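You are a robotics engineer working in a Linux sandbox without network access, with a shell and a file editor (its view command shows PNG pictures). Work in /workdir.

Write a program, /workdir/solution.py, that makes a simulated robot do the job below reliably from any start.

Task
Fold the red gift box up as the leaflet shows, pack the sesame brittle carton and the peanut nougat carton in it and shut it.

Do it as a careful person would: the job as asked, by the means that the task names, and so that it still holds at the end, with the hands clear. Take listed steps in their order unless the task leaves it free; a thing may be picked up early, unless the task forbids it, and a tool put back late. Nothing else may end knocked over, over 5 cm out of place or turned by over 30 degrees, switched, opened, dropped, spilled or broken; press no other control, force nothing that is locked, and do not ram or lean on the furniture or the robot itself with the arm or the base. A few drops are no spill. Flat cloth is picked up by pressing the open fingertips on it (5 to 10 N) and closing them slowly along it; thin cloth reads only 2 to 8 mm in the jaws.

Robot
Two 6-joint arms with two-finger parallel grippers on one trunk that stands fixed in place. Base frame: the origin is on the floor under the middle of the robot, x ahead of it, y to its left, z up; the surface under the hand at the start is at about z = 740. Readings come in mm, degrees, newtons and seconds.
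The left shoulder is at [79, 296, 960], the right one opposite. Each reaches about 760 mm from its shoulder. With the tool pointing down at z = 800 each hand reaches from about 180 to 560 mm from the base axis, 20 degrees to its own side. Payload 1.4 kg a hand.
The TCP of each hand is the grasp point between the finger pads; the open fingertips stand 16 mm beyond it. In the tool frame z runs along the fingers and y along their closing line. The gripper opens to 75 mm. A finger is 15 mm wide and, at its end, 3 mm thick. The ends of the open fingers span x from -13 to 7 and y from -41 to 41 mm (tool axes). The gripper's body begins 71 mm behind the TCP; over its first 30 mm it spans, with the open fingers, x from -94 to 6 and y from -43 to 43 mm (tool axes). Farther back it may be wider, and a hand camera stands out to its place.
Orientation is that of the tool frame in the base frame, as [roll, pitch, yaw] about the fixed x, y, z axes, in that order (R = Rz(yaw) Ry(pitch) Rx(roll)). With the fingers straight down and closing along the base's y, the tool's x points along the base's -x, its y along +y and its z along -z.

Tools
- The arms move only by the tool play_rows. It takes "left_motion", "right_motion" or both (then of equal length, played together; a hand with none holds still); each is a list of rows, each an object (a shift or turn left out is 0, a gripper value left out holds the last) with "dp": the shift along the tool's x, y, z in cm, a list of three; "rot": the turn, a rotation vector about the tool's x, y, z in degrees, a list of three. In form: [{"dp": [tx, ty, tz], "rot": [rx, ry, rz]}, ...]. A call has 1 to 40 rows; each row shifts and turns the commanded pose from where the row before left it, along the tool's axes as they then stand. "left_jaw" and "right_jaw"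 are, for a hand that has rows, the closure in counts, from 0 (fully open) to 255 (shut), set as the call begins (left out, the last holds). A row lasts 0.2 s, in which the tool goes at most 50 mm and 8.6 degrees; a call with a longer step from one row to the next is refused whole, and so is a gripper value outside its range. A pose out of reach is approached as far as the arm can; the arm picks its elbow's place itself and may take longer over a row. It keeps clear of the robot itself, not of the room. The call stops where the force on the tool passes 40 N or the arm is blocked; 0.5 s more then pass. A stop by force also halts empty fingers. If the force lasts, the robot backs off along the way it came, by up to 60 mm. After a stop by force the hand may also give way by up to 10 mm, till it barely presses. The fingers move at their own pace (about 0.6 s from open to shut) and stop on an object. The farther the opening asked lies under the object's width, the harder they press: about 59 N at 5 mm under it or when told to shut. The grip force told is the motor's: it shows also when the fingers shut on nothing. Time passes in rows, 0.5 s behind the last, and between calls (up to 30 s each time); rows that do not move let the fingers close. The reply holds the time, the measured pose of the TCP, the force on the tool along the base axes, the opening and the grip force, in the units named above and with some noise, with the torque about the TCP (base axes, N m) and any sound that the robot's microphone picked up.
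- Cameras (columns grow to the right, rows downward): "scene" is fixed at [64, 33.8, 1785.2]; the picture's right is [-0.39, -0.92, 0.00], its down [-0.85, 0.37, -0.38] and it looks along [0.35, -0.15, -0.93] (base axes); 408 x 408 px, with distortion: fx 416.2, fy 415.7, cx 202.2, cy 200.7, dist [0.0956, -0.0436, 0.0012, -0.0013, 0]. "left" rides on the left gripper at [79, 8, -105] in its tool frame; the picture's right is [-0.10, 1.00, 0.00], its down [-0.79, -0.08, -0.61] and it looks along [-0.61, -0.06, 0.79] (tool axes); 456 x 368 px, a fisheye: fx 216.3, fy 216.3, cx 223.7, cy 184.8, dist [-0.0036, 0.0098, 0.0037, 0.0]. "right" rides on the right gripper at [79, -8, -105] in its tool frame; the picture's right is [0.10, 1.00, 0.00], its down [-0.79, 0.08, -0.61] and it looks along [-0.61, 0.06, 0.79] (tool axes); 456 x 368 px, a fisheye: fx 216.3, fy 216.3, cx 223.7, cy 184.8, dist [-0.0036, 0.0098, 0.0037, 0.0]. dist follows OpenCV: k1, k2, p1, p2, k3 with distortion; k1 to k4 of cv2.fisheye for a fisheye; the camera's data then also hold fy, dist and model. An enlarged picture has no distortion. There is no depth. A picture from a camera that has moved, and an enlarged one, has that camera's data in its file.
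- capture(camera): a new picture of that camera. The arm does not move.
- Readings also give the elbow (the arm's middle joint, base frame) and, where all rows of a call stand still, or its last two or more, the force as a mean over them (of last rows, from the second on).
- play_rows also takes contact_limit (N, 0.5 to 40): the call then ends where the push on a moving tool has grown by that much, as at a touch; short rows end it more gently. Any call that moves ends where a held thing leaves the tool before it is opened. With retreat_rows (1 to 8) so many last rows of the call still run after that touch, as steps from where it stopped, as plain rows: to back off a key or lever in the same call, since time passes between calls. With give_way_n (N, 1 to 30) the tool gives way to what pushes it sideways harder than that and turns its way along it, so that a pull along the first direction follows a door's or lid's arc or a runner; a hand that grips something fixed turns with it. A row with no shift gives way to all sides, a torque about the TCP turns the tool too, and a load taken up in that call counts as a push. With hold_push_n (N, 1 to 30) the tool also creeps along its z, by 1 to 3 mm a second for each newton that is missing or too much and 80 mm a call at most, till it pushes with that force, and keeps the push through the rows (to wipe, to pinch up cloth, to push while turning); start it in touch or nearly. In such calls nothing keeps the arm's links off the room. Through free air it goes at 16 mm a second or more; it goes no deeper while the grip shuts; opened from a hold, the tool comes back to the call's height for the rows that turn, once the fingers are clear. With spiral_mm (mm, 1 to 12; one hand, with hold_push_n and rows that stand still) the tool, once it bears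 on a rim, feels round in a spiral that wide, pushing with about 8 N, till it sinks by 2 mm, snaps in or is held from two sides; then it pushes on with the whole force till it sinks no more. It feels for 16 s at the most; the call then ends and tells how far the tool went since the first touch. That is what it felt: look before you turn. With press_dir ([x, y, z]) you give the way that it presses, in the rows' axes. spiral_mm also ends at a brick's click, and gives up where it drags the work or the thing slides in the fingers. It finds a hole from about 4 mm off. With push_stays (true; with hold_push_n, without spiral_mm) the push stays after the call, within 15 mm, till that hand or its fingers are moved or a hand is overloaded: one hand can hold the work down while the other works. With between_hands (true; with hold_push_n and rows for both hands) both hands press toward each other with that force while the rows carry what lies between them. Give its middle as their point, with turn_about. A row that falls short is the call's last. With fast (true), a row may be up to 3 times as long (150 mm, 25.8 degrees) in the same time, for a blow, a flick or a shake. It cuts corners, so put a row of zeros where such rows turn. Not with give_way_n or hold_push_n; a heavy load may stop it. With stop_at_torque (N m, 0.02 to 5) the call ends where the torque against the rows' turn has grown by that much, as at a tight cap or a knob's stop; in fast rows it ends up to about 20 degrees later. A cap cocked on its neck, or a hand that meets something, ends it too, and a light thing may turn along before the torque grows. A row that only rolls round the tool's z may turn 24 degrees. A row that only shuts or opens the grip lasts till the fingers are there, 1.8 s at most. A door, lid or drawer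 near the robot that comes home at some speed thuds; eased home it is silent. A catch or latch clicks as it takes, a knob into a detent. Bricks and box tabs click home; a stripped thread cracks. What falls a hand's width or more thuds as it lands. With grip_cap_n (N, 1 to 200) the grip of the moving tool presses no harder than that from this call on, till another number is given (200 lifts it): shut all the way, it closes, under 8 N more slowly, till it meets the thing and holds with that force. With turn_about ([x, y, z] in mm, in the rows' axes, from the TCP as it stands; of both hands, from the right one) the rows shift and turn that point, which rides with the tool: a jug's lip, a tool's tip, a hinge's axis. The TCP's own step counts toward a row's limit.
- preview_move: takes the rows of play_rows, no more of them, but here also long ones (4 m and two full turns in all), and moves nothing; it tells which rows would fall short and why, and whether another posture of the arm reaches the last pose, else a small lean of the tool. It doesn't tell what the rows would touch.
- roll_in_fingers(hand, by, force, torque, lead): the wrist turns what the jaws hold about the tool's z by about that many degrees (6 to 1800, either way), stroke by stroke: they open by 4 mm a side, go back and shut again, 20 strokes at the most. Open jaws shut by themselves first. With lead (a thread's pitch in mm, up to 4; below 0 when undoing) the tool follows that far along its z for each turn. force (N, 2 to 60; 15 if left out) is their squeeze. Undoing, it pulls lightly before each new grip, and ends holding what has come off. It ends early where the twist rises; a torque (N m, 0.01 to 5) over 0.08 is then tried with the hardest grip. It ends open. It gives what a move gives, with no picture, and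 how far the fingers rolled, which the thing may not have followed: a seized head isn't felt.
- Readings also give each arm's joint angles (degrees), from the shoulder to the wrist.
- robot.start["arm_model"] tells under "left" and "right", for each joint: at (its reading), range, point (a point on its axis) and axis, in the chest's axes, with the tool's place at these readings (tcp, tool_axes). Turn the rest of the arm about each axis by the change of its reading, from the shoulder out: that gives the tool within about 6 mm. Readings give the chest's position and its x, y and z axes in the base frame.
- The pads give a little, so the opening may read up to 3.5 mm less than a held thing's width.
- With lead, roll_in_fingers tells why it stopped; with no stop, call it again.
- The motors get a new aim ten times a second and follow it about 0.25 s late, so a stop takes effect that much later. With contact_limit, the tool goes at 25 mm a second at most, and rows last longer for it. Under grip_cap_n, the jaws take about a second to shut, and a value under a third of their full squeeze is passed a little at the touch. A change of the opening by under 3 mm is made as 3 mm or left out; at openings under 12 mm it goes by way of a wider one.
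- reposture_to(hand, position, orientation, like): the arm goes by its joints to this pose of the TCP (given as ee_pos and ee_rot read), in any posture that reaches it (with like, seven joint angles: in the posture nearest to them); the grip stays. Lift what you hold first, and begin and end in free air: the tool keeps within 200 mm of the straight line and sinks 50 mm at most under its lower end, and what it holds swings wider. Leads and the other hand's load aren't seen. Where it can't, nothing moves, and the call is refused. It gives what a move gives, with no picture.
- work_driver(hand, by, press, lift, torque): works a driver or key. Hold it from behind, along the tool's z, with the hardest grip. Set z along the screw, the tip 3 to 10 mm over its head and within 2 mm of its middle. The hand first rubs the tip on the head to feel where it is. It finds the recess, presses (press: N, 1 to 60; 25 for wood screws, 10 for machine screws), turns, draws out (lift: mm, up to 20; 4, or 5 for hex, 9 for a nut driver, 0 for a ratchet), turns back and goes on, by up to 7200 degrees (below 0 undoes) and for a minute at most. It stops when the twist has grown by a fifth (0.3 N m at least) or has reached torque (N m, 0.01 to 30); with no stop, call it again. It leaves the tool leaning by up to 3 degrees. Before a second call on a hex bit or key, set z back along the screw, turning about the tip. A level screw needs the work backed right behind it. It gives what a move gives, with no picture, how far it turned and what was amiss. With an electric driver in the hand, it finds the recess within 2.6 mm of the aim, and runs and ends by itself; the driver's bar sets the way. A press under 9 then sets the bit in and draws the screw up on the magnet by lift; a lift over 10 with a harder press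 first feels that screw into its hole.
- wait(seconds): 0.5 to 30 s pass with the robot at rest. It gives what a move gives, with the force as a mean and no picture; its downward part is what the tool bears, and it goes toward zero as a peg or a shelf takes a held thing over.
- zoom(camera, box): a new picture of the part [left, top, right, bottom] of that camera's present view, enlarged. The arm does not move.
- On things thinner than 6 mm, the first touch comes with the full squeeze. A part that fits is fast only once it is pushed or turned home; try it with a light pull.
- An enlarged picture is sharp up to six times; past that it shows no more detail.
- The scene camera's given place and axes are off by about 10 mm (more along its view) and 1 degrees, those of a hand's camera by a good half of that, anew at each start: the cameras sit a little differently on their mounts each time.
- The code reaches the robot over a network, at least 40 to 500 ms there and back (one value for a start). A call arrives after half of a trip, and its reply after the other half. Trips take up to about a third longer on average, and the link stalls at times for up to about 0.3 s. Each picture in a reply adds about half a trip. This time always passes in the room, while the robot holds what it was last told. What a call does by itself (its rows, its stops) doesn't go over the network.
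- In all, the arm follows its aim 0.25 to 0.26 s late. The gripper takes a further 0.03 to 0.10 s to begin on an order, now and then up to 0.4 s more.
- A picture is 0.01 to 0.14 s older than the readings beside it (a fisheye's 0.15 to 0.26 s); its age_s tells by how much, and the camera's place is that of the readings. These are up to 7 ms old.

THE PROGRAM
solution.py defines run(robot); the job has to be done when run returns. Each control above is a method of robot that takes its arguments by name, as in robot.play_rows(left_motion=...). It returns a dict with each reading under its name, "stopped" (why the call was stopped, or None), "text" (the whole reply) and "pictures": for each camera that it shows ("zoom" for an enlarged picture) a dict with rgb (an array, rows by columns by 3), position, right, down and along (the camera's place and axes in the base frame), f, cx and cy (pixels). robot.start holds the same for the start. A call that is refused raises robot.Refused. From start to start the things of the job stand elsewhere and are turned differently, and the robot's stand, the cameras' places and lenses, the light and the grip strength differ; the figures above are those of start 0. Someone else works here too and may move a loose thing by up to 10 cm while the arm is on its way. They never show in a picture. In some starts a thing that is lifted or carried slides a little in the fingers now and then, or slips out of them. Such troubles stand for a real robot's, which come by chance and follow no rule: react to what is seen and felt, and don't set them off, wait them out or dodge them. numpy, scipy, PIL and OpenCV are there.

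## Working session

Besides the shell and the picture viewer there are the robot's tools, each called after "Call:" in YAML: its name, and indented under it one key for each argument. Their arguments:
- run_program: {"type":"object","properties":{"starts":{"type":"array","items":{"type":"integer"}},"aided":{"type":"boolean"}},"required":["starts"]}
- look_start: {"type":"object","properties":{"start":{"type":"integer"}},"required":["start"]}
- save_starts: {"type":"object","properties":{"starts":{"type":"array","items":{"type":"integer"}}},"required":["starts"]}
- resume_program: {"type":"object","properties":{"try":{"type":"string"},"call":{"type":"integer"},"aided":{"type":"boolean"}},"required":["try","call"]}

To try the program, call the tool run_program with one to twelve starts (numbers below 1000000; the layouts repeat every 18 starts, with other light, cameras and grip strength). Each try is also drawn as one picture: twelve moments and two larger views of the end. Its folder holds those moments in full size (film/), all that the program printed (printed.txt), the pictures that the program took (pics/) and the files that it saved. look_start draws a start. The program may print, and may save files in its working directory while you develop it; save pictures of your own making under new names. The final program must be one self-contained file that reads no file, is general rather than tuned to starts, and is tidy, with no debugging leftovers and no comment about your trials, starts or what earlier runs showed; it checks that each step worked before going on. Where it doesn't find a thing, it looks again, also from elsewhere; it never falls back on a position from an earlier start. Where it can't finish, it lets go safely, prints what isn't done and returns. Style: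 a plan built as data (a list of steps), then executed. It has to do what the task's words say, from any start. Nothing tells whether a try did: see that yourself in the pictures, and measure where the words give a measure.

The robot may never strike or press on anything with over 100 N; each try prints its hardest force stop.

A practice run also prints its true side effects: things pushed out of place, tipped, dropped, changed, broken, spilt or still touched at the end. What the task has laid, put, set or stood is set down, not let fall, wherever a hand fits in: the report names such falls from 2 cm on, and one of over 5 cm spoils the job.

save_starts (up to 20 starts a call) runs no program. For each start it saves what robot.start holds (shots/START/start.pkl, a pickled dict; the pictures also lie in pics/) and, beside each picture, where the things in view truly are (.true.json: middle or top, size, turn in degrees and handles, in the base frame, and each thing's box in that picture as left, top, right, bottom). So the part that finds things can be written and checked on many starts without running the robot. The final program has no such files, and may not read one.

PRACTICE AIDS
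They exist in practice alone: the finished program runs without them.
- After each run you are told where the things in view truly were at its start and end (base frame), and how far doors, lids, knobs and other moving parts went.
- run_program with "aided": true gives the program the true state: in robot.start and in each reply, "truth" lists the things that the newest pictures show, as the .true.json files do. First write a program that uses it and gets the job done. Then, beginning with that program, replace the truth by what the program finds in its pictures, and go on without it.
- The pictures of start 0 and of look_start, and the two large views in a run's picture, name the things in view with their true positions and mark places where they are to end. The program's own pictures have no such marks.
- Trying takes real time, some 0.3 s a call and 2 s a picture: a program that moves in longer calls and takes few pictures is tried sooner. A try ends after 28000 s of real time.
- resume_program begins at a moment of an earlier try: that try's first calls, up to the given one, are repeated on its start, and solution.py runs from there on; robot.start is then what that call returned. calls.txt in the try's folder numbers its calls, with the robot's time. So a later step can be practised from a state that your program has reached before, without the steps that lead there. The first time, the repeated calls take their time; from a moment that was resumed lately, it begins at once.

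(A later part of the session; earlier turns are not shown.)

```bash
cd /workdir; wc -l src/*; cat src/a_head.py src/b_blank.py src/c_view.py
```

```text
   62 src/a_head.py
  130 src/b_blank.py
  149 src/c_view.py
   89 src/d_arm.py
  140 src/e_belief.py
  223 src/f_rig.py
  155 src/g_find.py
  161 src/h_pose.py
  364 src/i_bench.py
  318 src/j_job.py
   65 src/y_plan.py
    8 src/z_run.py
 1864 total
"""Folds the red gift box from its flat blank, packs the two cartons and shuts the lid.

Lengths are in mm and angles in degrees. The box frame has its origin in the middle of the box's floor,
on the table, with y toward the lid and z up.
"""
from collections import namedtuple
from functools import cached_property, partial
from itertools import combinations, product

import cv2
import numpy as np
from scipy.spatial.transform import Rotation

HANDS = ('left', 'right')
TABLE = 740.0
UP = np.array([0.0, 0.0, 1.0])


class Setback(Exception):
    """Something did not go as planned; the step may be tried again."""


def vec(*parts):
    return np.hstack(parts).astype(float)


def unit(v):
    return v / (np.linalg.norm(v, axis=-1, keepdims=True) + 1e-12)


def turn(axis, degrees):
    x, y, z = axis
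    k = np.array([[0, -z, y], [z, 0, -x], [-y, x, 0]])
    a = np.radians(degrees)
    return np.eye(3) + np.sin(a) * k + (1 - np.cos(a)) * k @ k


def matrix(rotvec):
    return turn(unit(np.asarray(rotvec, float)), np.linalg.norm(rotvec))


def rotvec(rot):
    return np.degrees(Rotation.from_matrix(rot).as_rotvec())


def wrap(angle, period=360):
    return (angle + period / 2) % period - period / 2


def cos(degrees):
    return np.cos(np.radians(degrees))


def sin(degrees):
    return np.sin(np.radians(degrees))


def tool(heading, lean_x=0.0, lean_y=0.0):
    """Fingers down with the camera toward heading, then the wrist leaned toward x and y."""
    return matrix([-lean_y, lean_x, 0]) @ turn(UP, heading) @ np.diag([1.0, -1.0, -1.0])


# ---------------------------------------------------------------- the blank

CARD = 1.6


def blank_panels():
    """name: (parent, point on its crease, axis of its crease, outline), on the flat blank."""
    def rect(x0, x1, y0, y1):
        return [(x0, y0), (x1, y0), (x1, y1), (x0, y1)]

    def mirrored(points, sx, sy=1):
        return [(sx * x, sy * y) for x, y in points]

    ear = [(76, 55.9), (121, 55.9), (124.9, 59.8), (124.9, 94), (100.4, 108.3), (76, 110)]
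    wing = [(70, 113.2), (77, 114.2), (86, 118), (94.4, 124.2), (103, 133.2), (119.7, 157.5), (119.7, 194), (70, 211.8)]
    tuck = [(66, 216.4), (66, 247.5), (64.2, 255.6), (59.3, 262.8), (52.3, 267.6), (44, 269.3)]
    inner = [(141, -51.2), (197, -48.2), (197, 48.2), (141, 51.2)]
    panels = {'floor': (None, None, None, rect(-78, 78, -53.5, 53.5)),
              'front': ('floor', (0, -53.5), (-1, 0), rect(-76, 76, -111.8, -53.5)),
              'back': ('floor', (0, 53.5), (1, 0), rect(-76, 76, 53.5, 111.6)),
              'lid': ('back', (0, 111.6), (1, 0), rect(-70.3, 70.3, 111.6, 216.4)),
              'tuck': ('lid', (0, 216.4), (1, 0), tuck + mirrored(tuck[::-1], -1))}
    for side, s in (('left', -1), ('right', 1)):
        axis = (0, -s)
        panels[side + ' outer'] = ('floor', (s * 78, 0), axis, mirrored(rect(78, 136.2, -54.3, 54.3), s))
        panels[side + ' top'] = (side + ' outer', (s * 136.2, 0), axis, mirrored(rect(136.2, 141, -51.3, 51.3), s))
        panels[side + ' inner'] = (side + ' top', (s * 141, 0), axis, mirrored(inner, s))
        panels[side + ' front ear'] = ('front', (s * 76, 0), axis, mirrored(ear, s, -1))
        panels[side + ' back ear'] = ('back', (s * 76, 0), axis, mirrored(ear, s))
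        panels[side + ' wing'] = ('lid', (s * 70, 0), axis, mirrored(wing, s))
    return panels


def anticlockwise(points):
    p = np.array(points, float)
    q = np.roll(p, -1, 0)
    return p if (p[:, 0] * q[:, 1] - p[:, 1] * q[:, 0]).sum() > 0 else p[::-1]


def within(outline, points):
    """Which points lie within a convex outline that runs anticlockwise."""
    side = np.roll(outline, -1, 0) - outline
    out = np.c_[side[:, 1], -side[:, 0]]
    return (points @ out.T - (outline * out).sum(1)).max(1) <= 0


PANELS = blank_panels()
NAMES = list(PANELS)
FOLDS = NAMES[1:]
FOLD_RANGES = np.array([{'lid': (-70, 100), 'ear': (-35, 110), 'outer': (-12, 94), 'top': (-8, 96)}.get(fold.split()[-1], (-12, 110))
                        for fold in FOLDS])
OUTLINES = [anticlockwise(PANELS[name][3]) for name in NAMES]


def carried_by():
    """1 where the panel (row) moves with the fold (column)."""
    table = np.zeros((len(NAMES), len(FOLDS)))
    for row, name in enumerate(NAMES):
        while name != 'floor':
            table[row, FOLDS.index(name)] = 1
            name = PANELS[name][0]
    return table


def edge_samples(gap=4.0):
    """Rows of panel number, place and direction along all straight edges of the blank."""
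    rows = []
    for i, outline in enumerate(OUTLINES):
        for a, b in zip(outline, np.roll(outline, -1, 0)):
            length, d = np.linalg.norm(b - a), unit(b - a)
            count = max(1, int((length - 3) / gap))
            for u in (np.arange(count) + 0.5) / count:
                p = a + d * (1.5 + u * (length - 3))
                notch = NAMES[i] == 'front' and p[1] < -111 and abs(p[0]) < 13
                tab = abs(p[0]) > 196 and 16 < abs(p[1]) < 41
                if not notch and not tab:
                    rows.append((i, *p, *d))
    return np.array(rows)


def ring(corners, gap=16.0):
    """An outline with points at most gap apart, so that it bends with a lens."""
    return np.vstack([np.linspace(a, b, int(np.linalg.norm(b - a) / gap) + 1, endpoint=False)
                      for a, b in zip(corners, np.roll(corners, -1, 0))])


CARRIED = carried_by()
EDGES = edge_samples()
RINGS = [ring(outline) for outline in OUTLINES]


class Shape:
    """The blank in the box frame with its creases at the given angles."""

    def __init__(self, angles):
        self.rot, self.shift, self.pivot, self.axis = [np.eye(3)], [np.zeros(3)], [], []
        for name, angle in zip(FOLDS, angles):
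            parent, at, axis, _ = PANELS[name]
            rot, shift = self.rot[NAMES.index(parent)], self.shift[NAMES.index(parent)]
            at, axis = vec(at, CARD / 2), vec(axis, 0)
            fold = turn(axis, angle)
            self.rot.append(rot @ fold)
            self.shift.append(shift + rot @ (at - fold @ at))
            self.pivot.append(shift + rot @ at)
            self.axis.append(rot @ axis)
        self.rot, self.shift, self.pivot, self.axis = map(np.array, (self.rot, self.shift, self.pivot, self.axis))

    def place(self, name, point):
        """Where a point of the flat blank has got to with its panel."""
        i = NAMES.index(name)
        return self.rot[i] @ vec(point) + self.shift[i]

    def normal(self, name):
        """The way that a panel's inner face looks."""
        return self.rot[NAMES.index(name)][:, 2]

    def rings(self):
        return [points @ rot[:, :2].T + shift + rot[:, 2] * CARD / 2
                for points, rot, shift in zip(RINGS, self.rot, self.shift)]

    def first_hit(self, origin, rays):
        """How far along each ray the nearest panel is (inf for none)."""
        best = np.full(len(rays), np.inf)
        for outline, rot, shift in zip(OUTLINES, self.rot, self.shift):
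            o, d = (origin - shift) @ rot, rays @ rot
            far = (CARD / 2 - o[2]) / np.where(np.abs(d[:, 2]) < 1e-9, 1e-9, d[:, 2])
            best = np.where(within(outline, o[:2] + far[:, None] * d[:, :2]) & (far > 0) & (far < best), far, best)
        return best


# ---------------------------------------------------------------- pictures

class View:
    """A picture with its lens and the camera's place and axes (right, down, along)."""

    def __init__(self, picture):
        self.rgb = picture['rgb']
        self.place = np.array(picture['position'], float)
        self.rot = matrix(rotvec(np.array([picture['right'], picture['down'], picture['along']], float).T))
        self.focal = np.array([picture['f'], picture.get('fy', picture['f'])])
        self.centre = np.array([picture['cx'], picture['cy']])
        self.fisheye = picture.get('model') == 'fisheye'
        self.dist = picture.get('dist')
        r, g, b = cv2.GaussianBlur(self.rgb.astype('f4'), (0, 0), 0.6).transpose(2, 0, 1)
        self.red = (r - np.maximum(g, b)) / (r + g + 12) - np.maximum(0, (g - b) / (r + 12) - 0.12)
        self.red_step = r - 1.17 * g
        dark = (np.maximum(r, np.maximum(g, b)) < 0.5 * np.percentile(r, 85)) & (self.red < 0.14)
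        self.dark = cv2.dilate(cv2.morphologyEx(dark.astype('u1'), cv2.MORPH_OPEN, np.ones((3, 3))), np.ones((5, 5)))

    @cached_property
    def colours(self):
        """Which pixels show the table, the box, each carton, other coloured things and glare."""
        rgb = cv2.GaussianBlur(self.rgb.astype('f4'), (0, 0), 0.7) + 1
        r, g, b = rgb.transpose(2, 0, 1)
        wood = (g > 0.72 * r) & (g < 1.06 * r) & (b > 0.55 * g) & (b < 0.92 * g) & (r > 70)
        r, g, b = (rgb / (np.median(rgb[wood], 0) if wood.any() else 150)).transpose(2, 0, 1)
        top, low = np.maximum(r, np.maximum(g, b)), np.minimum(r, np.minimum(g, b))
        return {'table': (top - low < 0.11 * top) & (top > 0.5) & (top < 1.25),
                'box': self.red > 0.18,
                'sesame brittle': (np.minimum(r, g) - b > 0.24 * top) & (np.abs(r - g) < 0.2 * top) & (top > 0.35),
                'peanut nougat': (g - r > 0.23 * top) & (b > 1.08 * g) & (b < 1.6 * g) & (b - r > 0.22),
                'other': ((g - np.maximum(r, b) > 0.1 * top) | (b > 1.7 * g) & (b - g > 0.25)) & (top > 0.35),
                'glare': top > 1.15}

    def evidence(self, thing):
        """1 where a pixel speaks for the thing, -1 where it speaks against it, 0 where the thing may be hidden."""
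        colours = self.colours
        if thing == 'box':
            rest = -1.0 * (~(colours['sesame brittle'] | colours['peanut nougat']) & (self.dark == 0))
        else:
            rest = np.where(colours['table'] | colours['box'] | colours['other'], -1, 0.4 * colours['glare'])
        return np.where(colours[thing], 1, rest).astype('f4')

    def covered(self, evidence, rings):
        """The sum of the evidence within the pictures of these outlines, and the number of pixels that it rests on."""
        mask = np.zeros(evidence.shape, 'u1')
        pixels = np.round(self.project(np.vstack(rings)) * 8).astype('i4')
        for outline in np.split(pixels, np.cumsum([len(points) for points in rings])[:-1]):
            cv2.fillPoly(mask, [outline], 1, shift=3)
        values = evidence[mask.view(bool)]
        return values.sum(), np.count_nonzero(values)

    def on_level(self, pixels, height):
        """The points of a level plane that these pixels show."""
        rays = self.rays(pixels)
        return self.place + rays * (height - self.place[2]) / np.minimum(rays[..., 2:], -0.05)

    def lens(self, x):
        """Pixels of points given in the camera's own axes."""
        k = self.dist
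        if self.fisheye:
            r = np.hypot(x[..., 0], x[..., 1]) + 1e-9
            t = np.arctan2(r, x[..., 2])
            u = x[..., :2] * (t * np.polyval([k[3], k[2], k[1], k[0], 1], np.minimum(t, 1.4) ** 2) / r)[..., None]
        else:
            u = x[..., :2] / np.maximum(x[..., 2:], 1e-3)
        return u * self.focal + self.centre

    def project(self, points):
        return self.lens((points - self.place) @ self.rot)

    def rays(self, pixels):
        want = (np.asarray(pixels, float) - self.centre) / self.focal
        u = want.copy()
        for _ in range(5):
            if self.fisheye:
                t = np.linalg.norm(u, axis=-1, keepdims=True) + 1e-9
                x = np.concatenate([u / t * np.sin(t), np.cos(t)], -1)
            else:
                x = np.concatenate([u, np.ones_like(u[..., :1])], -1)
            u = u + want - (self.lens(x) - self.centre) / self.focal
        return unit(x) @ self.rot.T

    def shows(self, pixels):
        height, width = self.rgb.shape[:2]
        framed = (pixels > 3).all(-1) & (pixels < [width - 4, height - 4]).all(-1)
        return framed & (np.linalg.norm(pixels - self.centre, axis=-1) < 228)


def sample(image, pixels):
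    flat = pixels.reshape(-1, pixels.shape[-2], 2).astype('f4')
    values = cv2.remap(image, flat[..., 0], flat[..., 1], cv2.INTER_LINEAR, borderMode=cv2.BORDER_REPLICATE)
    return values.reshape(pixels.shape[:-1] + image.shape[2:])


def outline_points(view, shape):
    """Points of the blank's edges that show against the background: place, panel, pixel and outward normal."""
    panel = EDGES[:, 0].astype(int)
    rot, shift = shape.rot[panel], shape.shift[panel]
    from_inside = np.einsum('ni,ni->n', view.place - shift, rot[:, :, 2]) > CARD / 2
    points = np.einsum('nij,nj->ni', rot, np.c_[EDGES[:, 1:3], from_inside * CARD]) + shift
    pixels = view.project(points)
    along = view.project(points + np.einsum('nij,nj->ni', rot[:, :, :2], EDGES[:, 3:5])) - pixels
    normals = unit(np.c_[-along[:, 1], along[:, 0]]) * np.where(from_inside, 1, -1)[:, None]
    keep = np.flatnonzero(view.shows(pixels) & ((points - view.place) @ view.rot[:, 2] > 5))
    for off in (1.5, 4, -2.5):
        if len(keep):
            hit = np.isfinite(shape.first_hit(view.place, view.rays(pixels[keep] + off * normals[keep])))
            keep = keep[hit == (off < 0)]
    if len(keep):
        keep = keep[sample(view.dark, pixels[keep]) == 0]
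    weight = np.minimum(1, np.linalg.norm(along[keep], axis=1) * 4 / 3)
    return points[keep], panel[keep], pixels[keep], normals[keep], weight


def find_edges(view, pixels, normals, reach):
    """How far along each normal, within its reach, the picture goes from red to not red (nan where it does not)."""
    span = np.ceil(reach.max()) + 3
    steps = np.arange(-span, span + 0.1, 0.5)
    at = pixels[:, None] + steps[None, :, None] * normals[:, None]
    red, level = np.clip(sample(view.red, at), 0.1, 0.3), sample(view.red_step, at)
    offs, at = steps[6:-6], at[:, 6:-6]
    fall = (level[:, 5:-7] - level[:, 7:-5]) / np.maximum(level[:, 1:-11], 8)
    good = red[:, :-12] + red[:, 2:-10] - red[:, 10:-2] - red[:, 12:] > 0.22
    good &= view.shows(at) & (sample(view.dark, at) == 0) & (np.abs(offs) <= reach[:, None])
    best = np.argmax(np.where(good, np.minimum(fall, 0.5) - 0.4 * np.abs(offs) / (reach[:, None] + 4), -9), 1)
    rows = np.arange(len(best))
    near = np.clip(best[:, None] + np.arange(-3, 4), 0, len(offs) - 1)
    weight = np.clip(fall[rows[:, None], near], 0, None) ** 2 + 1e-9
    return np.where(good[rows, best], (weight * offs[near]).sum(1) / weight.sum(1), np.nan)


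def finger_end(view, outward):
    """The pixel of the dark finger's very end in an enlarged picture; outward is the way that it points."""
    level = cv2.GaussianBlur(view.rgb[..., 0].astype('f4'), (0, 0), 1.0)
    dark = level < 0.6 * np.percentile(level, 3) + 0.4 * np.percentile(level, 45)
    count, labels, stats, _ = cv2.connectedComponentsWithStats(dark.astype('u1'))
    rooted = [i for i in range(1, count) if (labels[-1] == i).any() and not (labels[0] == i).any()]
    if not rooted:
        return None
    pixels = np.argwhere(labels == max(rooted, key=lambda i: stats[i, cv2.CC_STAT_AREA]))[:, ::-1]
    ahead = pixels @ outward
    end = pixels[ahead > ahead.max() - view.focal[0] / 120]
    end = end.mean(0) + (ahead.max() - (end @ outward).mean()) * outward
    radius = view.focal[0] / 12
    filled = (np.linalg.norm(pixels - end, axis=1) < radius).sum() / (np.pi * radius ** 2)
    return end if 0.12 < filled < 0.24 else None
```

```bash
cd /workdir; cat src/d_arm.py src/e_belief.py
```

```text
# ---------------------------------------------------------------- the arms

TIP = np.array([1.0, 0.0, 16.0])                            # end of the shut fingers, in the tool frame
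STIFFNESS = np.radians([80, 80, 80, 10, 10, 10]) * 1000     # N mm for each degree that a joint trails
STICTION = np.array([0.28, 0.85, 0.45, 0.52, 0.57, 0.42])   # degrees by which a moving joint trails
BACKLASH = np.array([0.18, 0.05, 0.03, 0.08, 0.06, 0.04])
SAG = np.array([0.0, 0.054, 0.138, 0.2, 0.6, 0.0]) / 1000   # degrees unseen by the motor, for each N mm
HAND_CORNERS = np.array([(85, 0, -121), (-80, 30, -70), (-80, -30, -70), (-44, 0, -170)])
BODY_FRONT, BODY_HEIGHTS = 178, (765, 885)                  # the robot's trunk, with room to spare
# What a start changes: joint offsets, shift and tilt of the arm's base, shift and tilt of the camera.
ARM_ERROR = vec(np.zeros(9), -0.15, -0.9, np.zeros(7))
ARM_SPREAD = vec(1, 1, 1, 4, 1.5, 2.5, [15] * 3, 0.3, 0.3, 0.1, [8] * 3, [0.6] * 3)


class Arm:
    """One arm's kinematics, as its motors read them and as they truly are."""
    JOINTS = [0, 1, 3, 4, 5, 6]

    def __init__(self, model, chest, axes):
        axes = np.array(axes, float).T
        self.zero = np.array(model['at'])[self.JOINTS]
        self.limits = np.array(model['range'])[self.JOINTS] + [1.0, -1.0]
        self.points = np.array(model['point'])[self.JOINTS] @ axes.T + chest
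        self.axes = unit(np.array(model['axis'])[self.JOINTS] @ axes.T)
        self.tcp = axes @ model['tcp'] + chest
        self.tcp_rot = matrix(rotvec(axes @ np.array(model['tool_axes']).T))
        self.error = ARM_ERROR.copy()

    def chain(self, q):
        """The tool's place and axes, and a point and the axis of each joint."""
        rot, shift, points, axes = np.eye(3), np.zeros(3), [], []
        for axis, point, angle in zip(self.axes, self.points, q - self.zero):
            points.append(rot @ point + shift)
            axes.append(rot @ axis)
            step = turn(axis, angle)
            rot, shift = rot @ step, shift + rot @ (point - step @ point)
        return rot @ self.tcp + shift, rot @ self.tcp_rot, np.array(points), np.array(axes)

    def sag(self, q):
        p, rot, points, axes = self.chain(q)
        masses = [((points[1] + points[2]) / 2, 1.3, 2), ((points[2] + points[3]) / 2, 1.0, 3), (points[4], 0.45, 4),
                  (points[5], 0.4, 5), (p + rot @ vec(-22, 0, -111), 0.85, 6)]
        torque = np.zeros(6)
        for centre, mass, joints in masses:
            torque[:joints] -= 9.81 * mass * np.cross(axes[:joints], centre - points[:joints])[:, 2]
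        return SAG * torque

    def base(self):
        rot = matrix(self.error[9:12])
        return rot, self.points[0] - rot @ self.points[0] + self.error[6:9]

    def true_chain(self, q, lead=0.0):
        """Like chain, but in truth, for readings q of joints that last moved the way of lead."""
        p, rot, points, axes = self.chain(q + self.error[:6] + self.sag(q) - BACKLASH * lead)
        tilt, shift = self.base()
        return tilt @ p + shift, tilt @ rot, points @ tilt.T + shift, axes @ tilt.T

    def solve(self, p, rot, point, q):
        """The readings, searched from q, at which a point of the tool truly is at p and the tool has these axes.

        Also returns whether the pose is reached; at a joint's limit the axes may be a little off.
        """
        tilt, shift = self.base()
        p, rot, bias = tilt.T @ (p - shift), tilt.T @ rot, self.error[:6] + self.sag(q)
        for lever in [200] * 25 + [15] * 10:
            at, now, points, axes = self.chain(q + bias)
            at = at + now @ point
            miss = vec(p - at, lever * np.radians(rotvec(rot @ now.T)))
            jac = np.vstack([np.cross(axes, at - points).T, lever * axes.T])
            free = np.ones(6, bool)
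            for _ in range(2):
                step = np.linalg.solve((jac * free).T @ (jac * free) + lever / 8 * np.eye(6), (jac * free).T @ miss)
                free &= np.where(step > 0, q < self.limits[:, 1], q > self.limits[:, 0])
            q = np.clip(q + np.degrees(step * min(1, 0.4 / (np.abs(step).max() + 1e-9))), *self.limits.T)
            if np.abs(miss).max() < 0.05:
                break
        reached = np.linalg.norm(miss[:3]) < 2 and np.degrees(np.linalg.norm(miss[3:]) / lever) < 12
        return np.clip(q + bias - self.error[:6] - self.sag(q), *self.limits.T), reached

    def room(self, q):
        """Degrees to the nearest joint limit."""
        return np.minimum(q - self.limits[:, 0], self.limits[:, 1] - q).min()

    def clears_body(self, q):
        p, rot, _, _ = self.chain(q)
        x, _, z = (p + HAND_CORNERS @ rot.T).T
        return not ((x < BODY_FRONT) & (z > BODY_HEIGHTS[0]) & (z < BODY_HEIGHTS[1])).any()


# ---------------------------------------------------------------- what the pictures have shown so far

class Belief:
    """A Kalman filter over the errors of the arms and cameras, the box's place and the angle of each crease."""
    ARM = {'left': slice(0, 18), 'right': slice(18, 36)}
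    BOX, ANGLES, BLANK = slice(36, 39), slice(39, None), slice(36, None)

    def __init__(self, arms):
        self.arms = arms
        self.mean = vec(ARM_ERROR, ARM_ERROR, np.zeros(3 + len(FOLDS)))
        self.cov = np.diag(vec(ARM_SPREAD, ARM_SPREAD, 50, 50, 20, [0.3] * len(FOLDS)) ** 2)
        self.free = np.ones(len(FOLDS), bool)
        for hand in HANDS:
            arms[hand].error = self.mean[self.ARM[hand]]

    @property
    def pose(self):
        return self.mean[self.BOX].copy()

    @property
    def origin(self):
        return vec(self.mean[self.BOX][:2], TABLE)

    @property
    def yaw(self):
        return self.mean[self.BOX][2]

    @property
    def shape(self):
        return Shape(self.mean[self.ANGLES])

    def angle(self, fold):
        return self.mean[self.ANGLES][FOLDS.index(fold)]

    def to_box(self, point):
        return (point - self.origin) @ turn(UP, self.yaw)

    def assume(self, fold, angle, spread):
        """Forgets a crease's angle and takes this one."""
        i = self.ANGLES.start + FOLDS.index(fold)
        self.cov[i, :] = self.cov[:, i] = 0
        self.mean[i], self.cov[i, i] = angle, spread ** 2

    def fix(self, angles):
        """These creases can no longer leave these angles."""
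        for fold, angle in angles.items():
            self.assume(fold, angle, 0.5)
            self.free[FOLDS.index(fold)] = False

    def loosen(self, mm):
        """The box may have slid by about so much, and the creases that are bent may have crept."""
        bent = self.free & (np.abs(self.mean[self.ANGLES]) > 3)
        self.cov[self.BLANK, self.BLANK] += np.diag(vec(mm, mm, mm / 2.5, 1.2 * bent)) ** 2

    def camera(self, shot):
        """A shot's camera in the room: place, axes, and how these shift and turn with the state."""
        jac = np.zeros((6, len(self.mean)))
        arm = self.arms[shot.camera]
        p, rot, points, axes = arm.true_chain(shot.q, shot.lead)
        given = rot @ shot.mount[1]
        place = p + rot @ shot.mount[0] + given @ arm.error[12:15]
        part = jac[:, self.ARM[shot.camera]]
        part[:3, :6], part[3:, :6] = np.radians(np.cross(axes, place - points)).T, axes.T
        part[:3, 6:9] = part[3:, 9:12] = np.eye(3)
        part[:3, 9:12] = np.radians(np.cross(np.eye(3), place - points[0])).T
        part[:3, 12:15] = part[3:, 15:18] = given
        return place, given @ matrix(arm.error[15:18]), jac

    def put_in_room(self, shots):
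        for shot in shots:
            shot.place, shot.rot, _ = self.camera(shot)

    def set_view(self, shot, local=np.zeros(6)):
        """Puts the shot's camera into the box frame and tells how it moves there with the state."""
        place, rot, jac = self.camera(shot)
        jac[:2, self.BOX.start:self.BOX.start + 2] = -np.eye(2)
        jac[:, self.BOX.start + 2] = -vec(np.radians(np.cross(UP, place - self.origin)), UP)
        back = turn(UP, -self.yaw)
        shot.place, shot.rot = self.to_box(place) + local[:3], matrix(local[3:]) @ back @ rot
        return np.vstack([back @ jac[:3], back @ jac[3:]])

    def fit(self, shot):
        """Lays the blank's outline on the picture's and learns from it; returns the share of it that matched."""
        size = len(self.mean)
        before = vec(self.mean, np.zeros(6))
        prior = np.diag(vec(np.zeros(size), [shot.play] * 3, [shot.play / 4] * 3) ** 2)
        prior[:size, :size] = self.cov
        firmness = np.linalg.inv(prior)
        state, share = before.copy(), 0.0
        for widen in (3, 2.5, 1.8, 1.2, 0.7, 0.4, 0.2, 0.1):
            moves = np.c_[self.set_view(shot, state[size:]), np.eye(6)]
            shape = self.shape
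            points, panel, pixels, normals, weight = outline_points(shot, shape)
            if len(points) < 10:
                share = 0.0
                break
            pull = np.stack([((shot.project(points + 0.1 * e) - pixels) * normals).sum(1) * 10 for e in np.eye(3)], 1)
            jac = -np.c_[pull, np.radians(np.cross(points - shot.place, pull))] @ moves
            swing = np.cross(shape.axis[None], points[:, None] - shape.pivot[None])
            jac[:, self.ANGLES.start:size] = np.radians(np.einsum('nkj,nj->nk', swing, pull)) * CARRIED[panel]
            reach = np.minimum(widen * np.sqrt(((jac @ prior) * jac).sum(1)), 12 * widen) + 2.5
            miss = find_edges(shot, pixels, normals, reach)
            found = np.isfinite(miss)
            miss, step = np.where(found, miss, 0), np.zeros(len(state))
            for scale in (2, 3, 4, 5, 5):
                trust = found * weight / ((1 + ((miss - jac @ step) * scale / reach) ** 2) * (0.6 + reach / 6)) ** 2
                gained = firmness + jac.T @ (jac * trust[:, None])
                step = np.linalg.solve(gained, jac.T @ (trust * miss) - firmness @ (state - before))
            state += step
            self.mean[:] = state[:size]
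            share = np.mean(found & (np.abs(miss - jac @ step) < 1))
        if share < 0.45:
            self.mean[:] = before[:size]
            self.set_view(shot)
        else:
            self.set_view(shot, state[size:])
            self.cov = np.linalg.inv(gained)[:size, :size]
        return share

    def finger_ray(self, shot, point):
        """The way from a hand's camera to a point of its tool, in the camera's axes."""
        error = self.arms[shot.camera].error
        return unit(((point - shot.mount[0]) @ shot.mount[1] - error[12:15]) @ matrix(error[15:18]))

    def learn_finger(self, shot, point, pixel):
        """Learns from where a known point of the tool shows in its own camera."""
        columns = np.arange(12, 18) + self.ARM[shot.camera].start
        before = self.mean.copy()
        for _ in range(3):
            expected = shot.lens(self.finger_ray(shot, point))
            jac = np.zeros((2, len(self.mean)))
            for i in columns:
                self.mean[i] += 0.01
                jac[:, i] = (shot.lens(self.finger_ray(shot, point)) - expected) / 0.01
                self.mean[i] -= 0.01
            gain = self.cov @ jac.T @ np.linalg.inv(jac @ self.cov @ jac.T + (shot.focal[0] / 800) ** 2 * np.eye(2))
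            self.mean[:] = before + gain @ (pixel - expected + jac @ (self.mean - before))
        self.cov -= gain @ jac @ self.cov
```

```bash
cd /workdir; cat src/f_rig.py src/g_find.py
```

```text
# ---------------------------------------------------------------- moving and looking

FINGER_END = np.array([6.0, 2.0, 15.5])      # as the hand's camera sees it; y counts from the finger's inner face


def aim(at, heading, lean=(0, 0), force=(0, 0, 0), point=TIP):
    """A waypoint: the tool's point is at this place and pushes with this force, the tool standing as tool() says."""
    return vec(at, heading, lean, force, point)


def aim_axes(at, rot, force=(0, 0, 0), point=TIP):
    """Like aim, for a tool whose axes are given."""
    back = -rot[:, 2]
    lean = unit(back[:2]) * np.degrees(np.arccos(np.clip(back[2], -1, 1)))
    upright = matrix([lean[1], -lean[0], 0]) @ rot
    return aim(at, np.degrees(np.arctan2(upright[1, 0], upright[0, 0])), lean, force, point)


def lowest(heading, lean=(0, 0), opening=0.0):
    """The point of the fingers' ends that comes down on the table first."""
    down = np.clip(-tool(heading, *lean)[2] * 20, -1, 1)
    return TIP + [5 * down[0], (2 + opening / 2) * down[1], 0]


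def shifted(waypoint, x=0.0, y=0.0, z=0.0):
    return waypoint + vec(x, y, z, np.zeros(9))


def pushing(waypoint, force):
    return vec(waypoint[:6], force, waypoint[9:])


def backed_off(waypoint, mm):
    """The waypoint drawn back along the fingers, with no push."""
    return pushing(shifted(waypoint, *-mm * tool(*waypoint[3:6])[:, 2]), np.zeros(3))


def in_room(hand, waypoint, frame):
    """A waypoint written for the right hand in a frame [x, y, yaw] on the table; the left takes its mirror image."""
    if hand == 'left':
        waypoint = waypoint * [-1, 1, 1, -1, -1, 1, -1, 1, 1, 1, -1, 1] + 180 * np.eye(12)[3]
    spin = turn(UP, frame[2])
    at, heading, lean, force, point = np.split(waypoint, [3, 4, 6, 9])
    return aim(spin @ at + vec(frame[:2], TABLE), heading + frame[2], spin[:2, :2] @ lean, spin @ force, point)


def as_rows(shift, spin, parts):
    """A shift and a turn of the tool as so many rows."""
    return [{'dp': (shift @ matrix(spin * k / parts) / (10 * parts)).tolist(), 'rot': (spin / parts).tolist()} for k in range(parts)]


class Rig:
    """The robot, moved along waypoints of its fingertips' true places."""

    def __init__(self, robot):
        self.robot, self.reading = robot, robot.start
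        chest, axes = np.array(self.reading['chest position']), self.reading['chest axes']
        self.arms = {hand: Arm(self.reading['arm_model'][hand], chest, axes) for hand in HANDS}
        self.belief = Belief(self.arms)
        self.sent, self.planned, self.force, self.lead, self.mount = {}, {}, {}, {}, {}
        self.clicks = 0             # how many have been heard
        self.astray = set()         # hands that the robot may aim elsewhere than they were sent
        self.unsure_fingers = {(hand, side): [] for hand in HANDS for side in (-1, 1)}      # where each has shown
        for hand in HANDS:
            self.take_over(hand)
            view, (p, rot) = View(self.reading['pictures'][hand]), self.sent[hand]
            self.mount[hand] = (view.place - p) @ rot, rot.T @ view.rot

    def call(self, control, **arguments):
        reply = getattr(self.robot, control)(**arguments)
        self.clicks += reply.get('text', '').count('click')
        if 'clock' in reply:
            self.reading = reply
        return reply

    def joints(self, hand):
        return np.array(self.reading[hand + '_joint angles'])[Arm.JOINTS]

    def take_over(self, hand):
        """Goes on from where the hand is read to be."""
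        rot = Rotation.from_euler('xyz', self.reading[hand + '_ee_rot'], degrees=True).as_matrix()
        self.sent[hand] = np.array(self.reading[hand + '_ee_pos'], float), rot
        self.planned[hand], self.force[hand], self.lead[hand] = self.joints(hand), np.zeros(3), np.zeros(6)

    def start_afresh(self, hand):
        """Makes the robot's aim for a hand and ours the same again, which a move that falls short puts apart."""
        self.take_over(hand)
        try:
            self.call('reposture_to', hand=hand, position=self.reading[hand + '_ee_pos'],
                      orientation=self.reading[hand + '_ee_rot'], like=self.reading[hand + '_joint angles'])
            self.astray.discard(hand)
        except self.robot.Refused as refusal:
            print(f'the {hand} hand was not set afresh ({refusal})')

    def opening(self, hand):
        return self.reading[hand + '_opening']

    def felt(self, hand, point=TIP):
        """Where a point of the tool truly is in the box frame, mirrored for the left hand as its waypoints are."""
        side = 1 if hand == 'right' else -1
        p, rot, _, _ = self.arms[hand].true_chain(self.joints(hand), self.lead[hand])
        return self.belief.to_box(p + rot @ (point * [1, side, 1])) * [side, 1, 1]

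    def off(self, hand, waypoint):
        """How far, on the level, the hand truly is from a waypoint in the box frame."""
        return (self.felt(hand, waypoint[9:]) - waypoint[:3]) * [1, 1, 0]

    def natural(self, hand, at):
        """The heading at which this hand's wrist is not rolled."""
        x, y = self.arms[hand].points[0][:2] - at[:2]
        return np.degrees(np.arctan2(y, x)) % 360

    def present(self, hand, point=TIP):
        """The waypoint, in the room, that the hand was last sent to."""
        p, rot, _, _ = self.arms[hand].true_chain(self.planned[hand])
        return aim_axes(p + rot @ point, rot, self.force[hand], point)

    def posture(self, hand, waypoint, near=None):
        near = vec(30, 30, 90, 50, 90, 0) if near is None else near
        return self.arms[hand].solve(waypoint[:3], tool(*waypoint[3:6]), waypoint[9:], near)

    def reaches(self, hand, waypoints):
        arm, postures = self.arms[hand], (self.posture(hand, waypoint) for waypoint in waypoints)
        return all(reached and arm.room(q) > 4 and arm.clears_body(q) for q, reached in postures)

    def step(self, hand, waypoint, roughly):
        """The shift and turn that bring the hand to a waypoint, allowing for its soft and sticking joints."""
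        arm = self.arms[hand]
        q, reached = self.posture(hand, waypoint, self.planned[hand])
        if not reached and not roughly:
            raise Setback(f'the {hand} hand cannot reach {np.round(waypoint[:6])}')
        self.lead[hand] = np.clip(self.lead[hand] + (q - self.planned[hand]) / 0.1, -1, 1)
        self.planned[hand], self.force[hand] = q, waypoint[6:9]
        p, rot, points, axes = arm.chain(q)
        torque = np.cross(axes, p + rot @ waypoint[9:] - points) @ waypoint[6:9]
        q = q + torque / STIFFNESS + (STICTION + BACKLASH) * self.lead[hand]
        p, rot, _, _ = arm.chain(np.clip(q, *arm.limits.T))
        (last_p, last_rot), self.sent[hand] = self.sent[hand], (p, rot)
        return (p - last_p) @ last_rot, rotvec(last_rot.T @ rot)

    def move(self, paths, speed=120, rest=0, jaws=None, roughly=False, may_slide=False, **options):
        """Moves each hand of paths through its waypoints (in the room), the hands keeping step.

        With roughly, poses that the joints do not allow are approached as nearly as they do.
        With may_slide, the move goes on to its last waypoints if the card comes out of the fingers.
        """
        plans = {hand: [self.present(hand, path[0][9:])] + [w.copy() for w in path] for hand, path in paths.items()}
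        stages = max(map(len, plans.values()))
        for hand, plan in plans.items():
            plan += [plan[-1]] * (stages - len(plan))
            for w in plan:
                w[3] = self.natural(hand, w) + wrap(w[3] - self.natural(hand, w))
        kept = [dict(d) for d in (self.sent, self.planned, self.force, self.lead)]
        rows = {hand: [] for hand in plans}
        try:
            for k in range(1, stages):
                changes = [np.split(plan[k] - plan[k - 1], [3, 6, 9]) for plan in plans.values()]
                count = max(max(np.linalg.norm(shift) * 5 / speed, 1,
                                np.linalg.norm(spin) / min(5, speed / 8) + np.linalg.norm(force) / 2)
                            for shift, spin, force, _ in changes)
                for t in np.linspace(0, 1, int(np.ceil(count)) + 1)[1:]:
                    steps = [self.step(hand, plan[k - 1] + t * (plan[k] - plan[k - 1]), roughly) for hand, plan in plans.items()]
                    parts = 1 + int(max(max(np.linalg.norm(shift) / 48, np.linalg.norm(spin) / 8.4) for shift, spin in steps))
                    for hand, (shift, spin) in zip(plans, steps):
                        rows[hand] += as_rows(shift, spin, parts)
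        except Setback:
            self.sent, self.planned, self.force, self.lead = kept
            raise
        for hand, opening in (jaws or {}).items():
            options[hand + '_jaw'] = int(round(255 * (1 - opening / 75)))
        total = len(next(iter(rows.values()))) + rest
        for first in range(0, total, 40):
            motions = {hand + '_motion': (r + [{}] * rest)[first:first + 40] for hand, r in rows.items()}
            try:
                reply = self.call('play_rows', **motions, **options)
            except self.robot.Refused as refusal:
                reply = {'stopped': f'refused: {refusal}'}
            if reply['stopped'] or 'out of reach' in reply['text']:
                for hand in HANDS:
                    self.take_over(hand) if reply['stopped'] else self.start_afresh(hand)
                self.astray.update(HANDS)
                if may_slide and 'left the tool' in (reply['stopped'] or ''):
                    return self.move({hand: path[-1:] for hand, path in paths.items()}, speed, rest, **options)
                raise Setback(f'a move fell short ({reply["stopped"] or "out of reach"})')

    def go(self, paths, frame=None, **options):
        """Like move, with waypoints as in_room takes them; the frame is the box's unless given."""
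        frame = self.belief.pose if frame is None else frame
        self.move({hand: [in_room(hand, w, frame) for w in path] for hand, path in paths.items()}, **options)

    def jaws(self, openings, **options):
        self.move({hand: [self.present(hand)] for hand in openings}, jaws=openings, rest=4, **options)

    def shot(self, camera, box=None):
        """A new picture, or an enlarged part of one, with what is needed to place its camera."""
        if box is None:
            shot = View(self.call('capture', camera=camera)['pictures'][camera])
        else:
            shot = View(self.call('zoom', camera=camera, box=[int(v) for v in box])['pictures']['zoom'])
        shot.camera, shot.mount = camera, self.mount[camera]
        shot.q, shot.lead = self.joints(camera), self.lead[camera]
        shot.play = 0.5 + 0.15 * np.linalg.norm(self.force[camera])
        return shot

    def learn_fingers(self, whole):
        """Finds the ends of the open fingers in a shot's camera, and learns from each once two pictures agree on it."""
        for (hand, side), seen in list(self.unsure_fingers.items()):
            if hand != whole.camera:
                continue
            point = (FINGER_END + [0, 37.5, 0]) * [1, side, 1]
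            middle = whole.lens(self.belief.finger_ray(whole, point))
            close = self.shot(hand, vec(middle - [38, 34], middle + [38, 34]))
            ends = [close.lens(self.belief.finger_ray(close, point + [ahead, 0, 0])) for ahead in (0, 1)]
            pixel = finger_end(close, unit(ends[1] - ends[0]))
            if pixel is None or np.linalg.norm(pixel - ends[0]) > close.focal[0] / 7:
                continue
            ray = close.rays(pixel) @ close.rot
            if any(np.linalg.norm(ray - earlier) < 0.004 for earlier in seen):
                self.belief.learn_finger(close, point, pixel)
                del self.unsure_fingers[hand, side]
            seen.append(ray)


# ---------------------------------------------------------------- finding things

CARTON = np.array([112.0, 40.0, 18.0])
CARTONS = ('sesame brittle', 'peanut nougat')


def climb(score, start, steps, rounds):
    """The best value near start, and where it is, found in ever shorter steps along each variable."""
    best, at, steps = score(start), start, vec(steps)
    for _ in range(rounds):
        for _ in range(8):
            before = best
            for step in np.diag(steps)[steps > 0]:
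                for trial in (at + step, at - step):
                    value = score(trial)
                    if value > best:
                        best, at = value, trial
                        break
            if best == before:
                break
        steps = steps / 2
    return best, at


def placed(rings, pose):
    rot, shift = turn(UP, pose[2]), vec(pose[:2], TABLE)
    return [points @ rot.T + shift for points in rings]


class Silhouette:
    """How well outlines, put at a pose [x, y, yaw] on the table, cover a thing's colour in some shots."""

    def __init__(self, shots, thing):
        self.shots = [(shot, shot.evidence(thing)) for shot in shots]

    def sums(self, rings, pose):
        rings = placed(rings, pose)
        return np.sum([shot.covered(evidence, rings) for shot, evidence in self.shots], 0)

    def score(self, rings, pose):
        return self.sums(rings, pose)[0]

    def best_pose(self, rings, poses, keep, steps):
        """Climbs from the best few of these poses."""
        poses = sorted(poses, key=lambda pose: -self.score(rings, pose))[:keep]
        return max((climb(lambda pose: self.score(rings, pose), vec(pose), steps, 4) for pose in poses),
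                   key=lambda found: found[0])


def seek_box(shots, shape, around, reach, yaws):
    """The pose, within reach of a place and near one of the yaws, at which this shape covers the most red."""
    offsets = np.linspace(-reach, reach, 5)
    poses = [(around[0] + x, around[1] + y, yaw) for x in offsets for y in offsets for yaw in yaws]
    return Silhouette(shots, 'box').best_pose(shape.rings(), poses, 6, (reach / 5, reach / 5, 8))[1]


def match_box(belief, shots, drift):
    """Brings the believed box onto the red in these shots; returns the share of its outline that then fits."""
    belief.put_in_room(shots)
    silhouette = Silhouette(shots, 'box')
    expected = belief.mean[belief.BLANK].copy()
    spread = vec(drift, drift, drift / 2.5, np.sqrt(np.diag(belief.cov)[belief.ANGLES]))
    doubtful = np.flatnonzero(spread[3:] > 4) + 3

    def score(state):
        surprise = np.log1p(((state - expected) / spread) ** 2).sum()
        surprise += 5 * np.abs(state[3:] - np.clip(state[3:], *FOLD_RANGES.T)).sum()
        return silhouette.score(Shape(state[3:]).rings(), state[:3]) - 40 * surprise

    steps = np.zeros(len(expected))
    steps[:3], steps[doubtful] = (6, 6, 3), 8
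    state = climb(score, expected, steps, 2)[1]
    for i in doubtful:
        trials = [vec(state[:i], angle, state[i + 1:]) for angle in range(*FOLD_RANGES[i - 3], 8)]
        state = max([state] + trials, key=score)
    for pair in combinations(np.flatnonzero(spread[3:] > 15), 2):
        if CARRIED[pair[1] + 1, pair[0]]:
            trials = np.tile(state, (100, 1))
            trials[:, np.add(pair, 3)] = list(product(*(np.linspace(*FOLD_RANGES[i], 10) for i in pair)))
            state = max((climb(score, trial, steps * (spread > 15), 2) for trial in [state] + sorted(trials, key=score)[-3:]),
                        key=lambda found: found[0])[1]
    belief.mean[belief.BLANK] = climb(score, state, steps, 4)[1]
    belief.loosen(max(drift, np.linalg.norm(belief.pose - expected[:3]) / 3))
    return np.mean([belief.fit(shot) for shot in shots])


class Table:
    """A map of the table top: where it is, where it is free, and from where to where it is clear ahead."""
    CELL = 4.0
    CORNER = np.array([40.0, -400.0])

    def __init__(self, shots):
        cells = np.moveaxis(np.indices((185, 235)), 0, -1)
        points = np.dstack([self.CORNER + cells * self.CELL, np.full(cells.shape[:2], TABLE)])
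        bare, other = np.zeros((2, *cells.shape[:2]), 'u1')
        for shot in shots:
            pixels, colours = shot.project(points), shot.colours
            bare |= shot.shows(pixels) & sample((colours['table'] | colours['box']).astype('u1'), pixels)
            other |= shot.shows(pixels) & sample(colours['other'].astype('u1'), pixels)
        bare = cv2.morphologyEx(cv2.morphologyEx(bare, cv2.MORPH_OPEN, np.ones((3, 3))), cv2.MORPH_CLOSE, np.ones((3, 3)))
        self.top = cv2.morphologyEx(bare, cv2.MORPH_CLOSE, np.ones((19, 19)))
        self.free = bare & (1 - other)
        x, ahead = points[:, 0, 0], np.abs(points[0, :, 1]) < 140
        self.front = np.median(x[np.argmax(self.top[:, ahead], 0)])
        blocked = (bare[:, ahead] == 0) & (x > self.front + 330)[:, None] | (x == x[-1])[:, None]
        self.back = np.percentile(x[np.argmax(blocked, 0)], 65)

    def read(self, layer, points):
        """A layer's values at these points of the room; 0 off the map."""
        cells = np.round((points[..., :2] - self.CORNER) / self.CELL).astype(int)
        nearest = np.clip(cells, 0, np.subtract(layer.shape, 1))
        return layer[nearest[..., 0], nearest[..., 1]] * (cells == nearest).all(-1)

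    def layer(self, rings):
        """The cells within these outlines."""
        layer = np.zeros_like(self.free)
        for points in rings:
            cells = (points[:, :2] - self.CORNER) / self.CELL
            cv2.fillPoly(layer, [np.round(cells[:, ::-1] * 8).astype('i4')], 1, shift=3)
        return layer

    def clearance(self, taken):
        """How far each cell is from the nearest one that is taken."""
        return cv2.distanceTransform((taken == 0).astype('u1'), cv2.DIST_L2, 5) * self.CELL


def cuboid(size):
    """The outlines of the top and the sides of a block that stands on the table."""
    foot = np.array([[1, 1, 0], [-1, 1, 0], [-1, -1, 0], [1, -1, 0]]) * size / 2
    top = foot + size * UP
    return [ring(top, 40)] + [ring(np.array([foot[i - 1], foot[i], top[i], top[i - 1]]), 40) for i in range(4)]


def seek_carton(shots, name, table):
    """The pose [x, y, yaw] of a carton and its size as it lies, or None."""
    poses = []
    for shot in shots:
        mask = cv2.morphologyEx(shot.colours[name].astype('u1'), cv2.MORPH_CLOSE, np.ones((3, 3)))
        _, labels, stats, _ = cv2.connectedComponentsWithStats(cv2.erode(mask, np.ones((3, 3))))
        for label in np.argsort(-stats[1:, cv2.CC_STAT_AREA])[:6] + 1:
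            points = shot.on_level(np.argwhere(labels == label)[:, ::-1], TABLE + 14)[:, :2]
            if len(points) > 40 and table.read(table.top, points).mean() > 0.7:
                along = np.linalg.eigh(np.cov(points.T))[1][:, 1]
                poses.append(vec(points.mean(0), np.degrees(np.arctan2(along[1], along[0]))))
    if not poses:
        return None
    silhouette = Silhouette(shots, name)
    flat, on_edge = CARTON, CARTON[[0, 2, 1]]
    score, pose = silhouette.best_pose(cuboid(flat), poses, 3, (8, 8, 8))
    other_score, other_pose = silhouette.best_pose(cuboid(on_edge), [pose], 1, (8, 8, 8))
    pose, size = (other_pose, on_edge) if other_score > 1.05 * score else (pose, flat)
    score, pixels = silhouette.sums(cuboid(size), pose)
    return (pose, size) if score > max(0.45 * pixels, 150) else None
```

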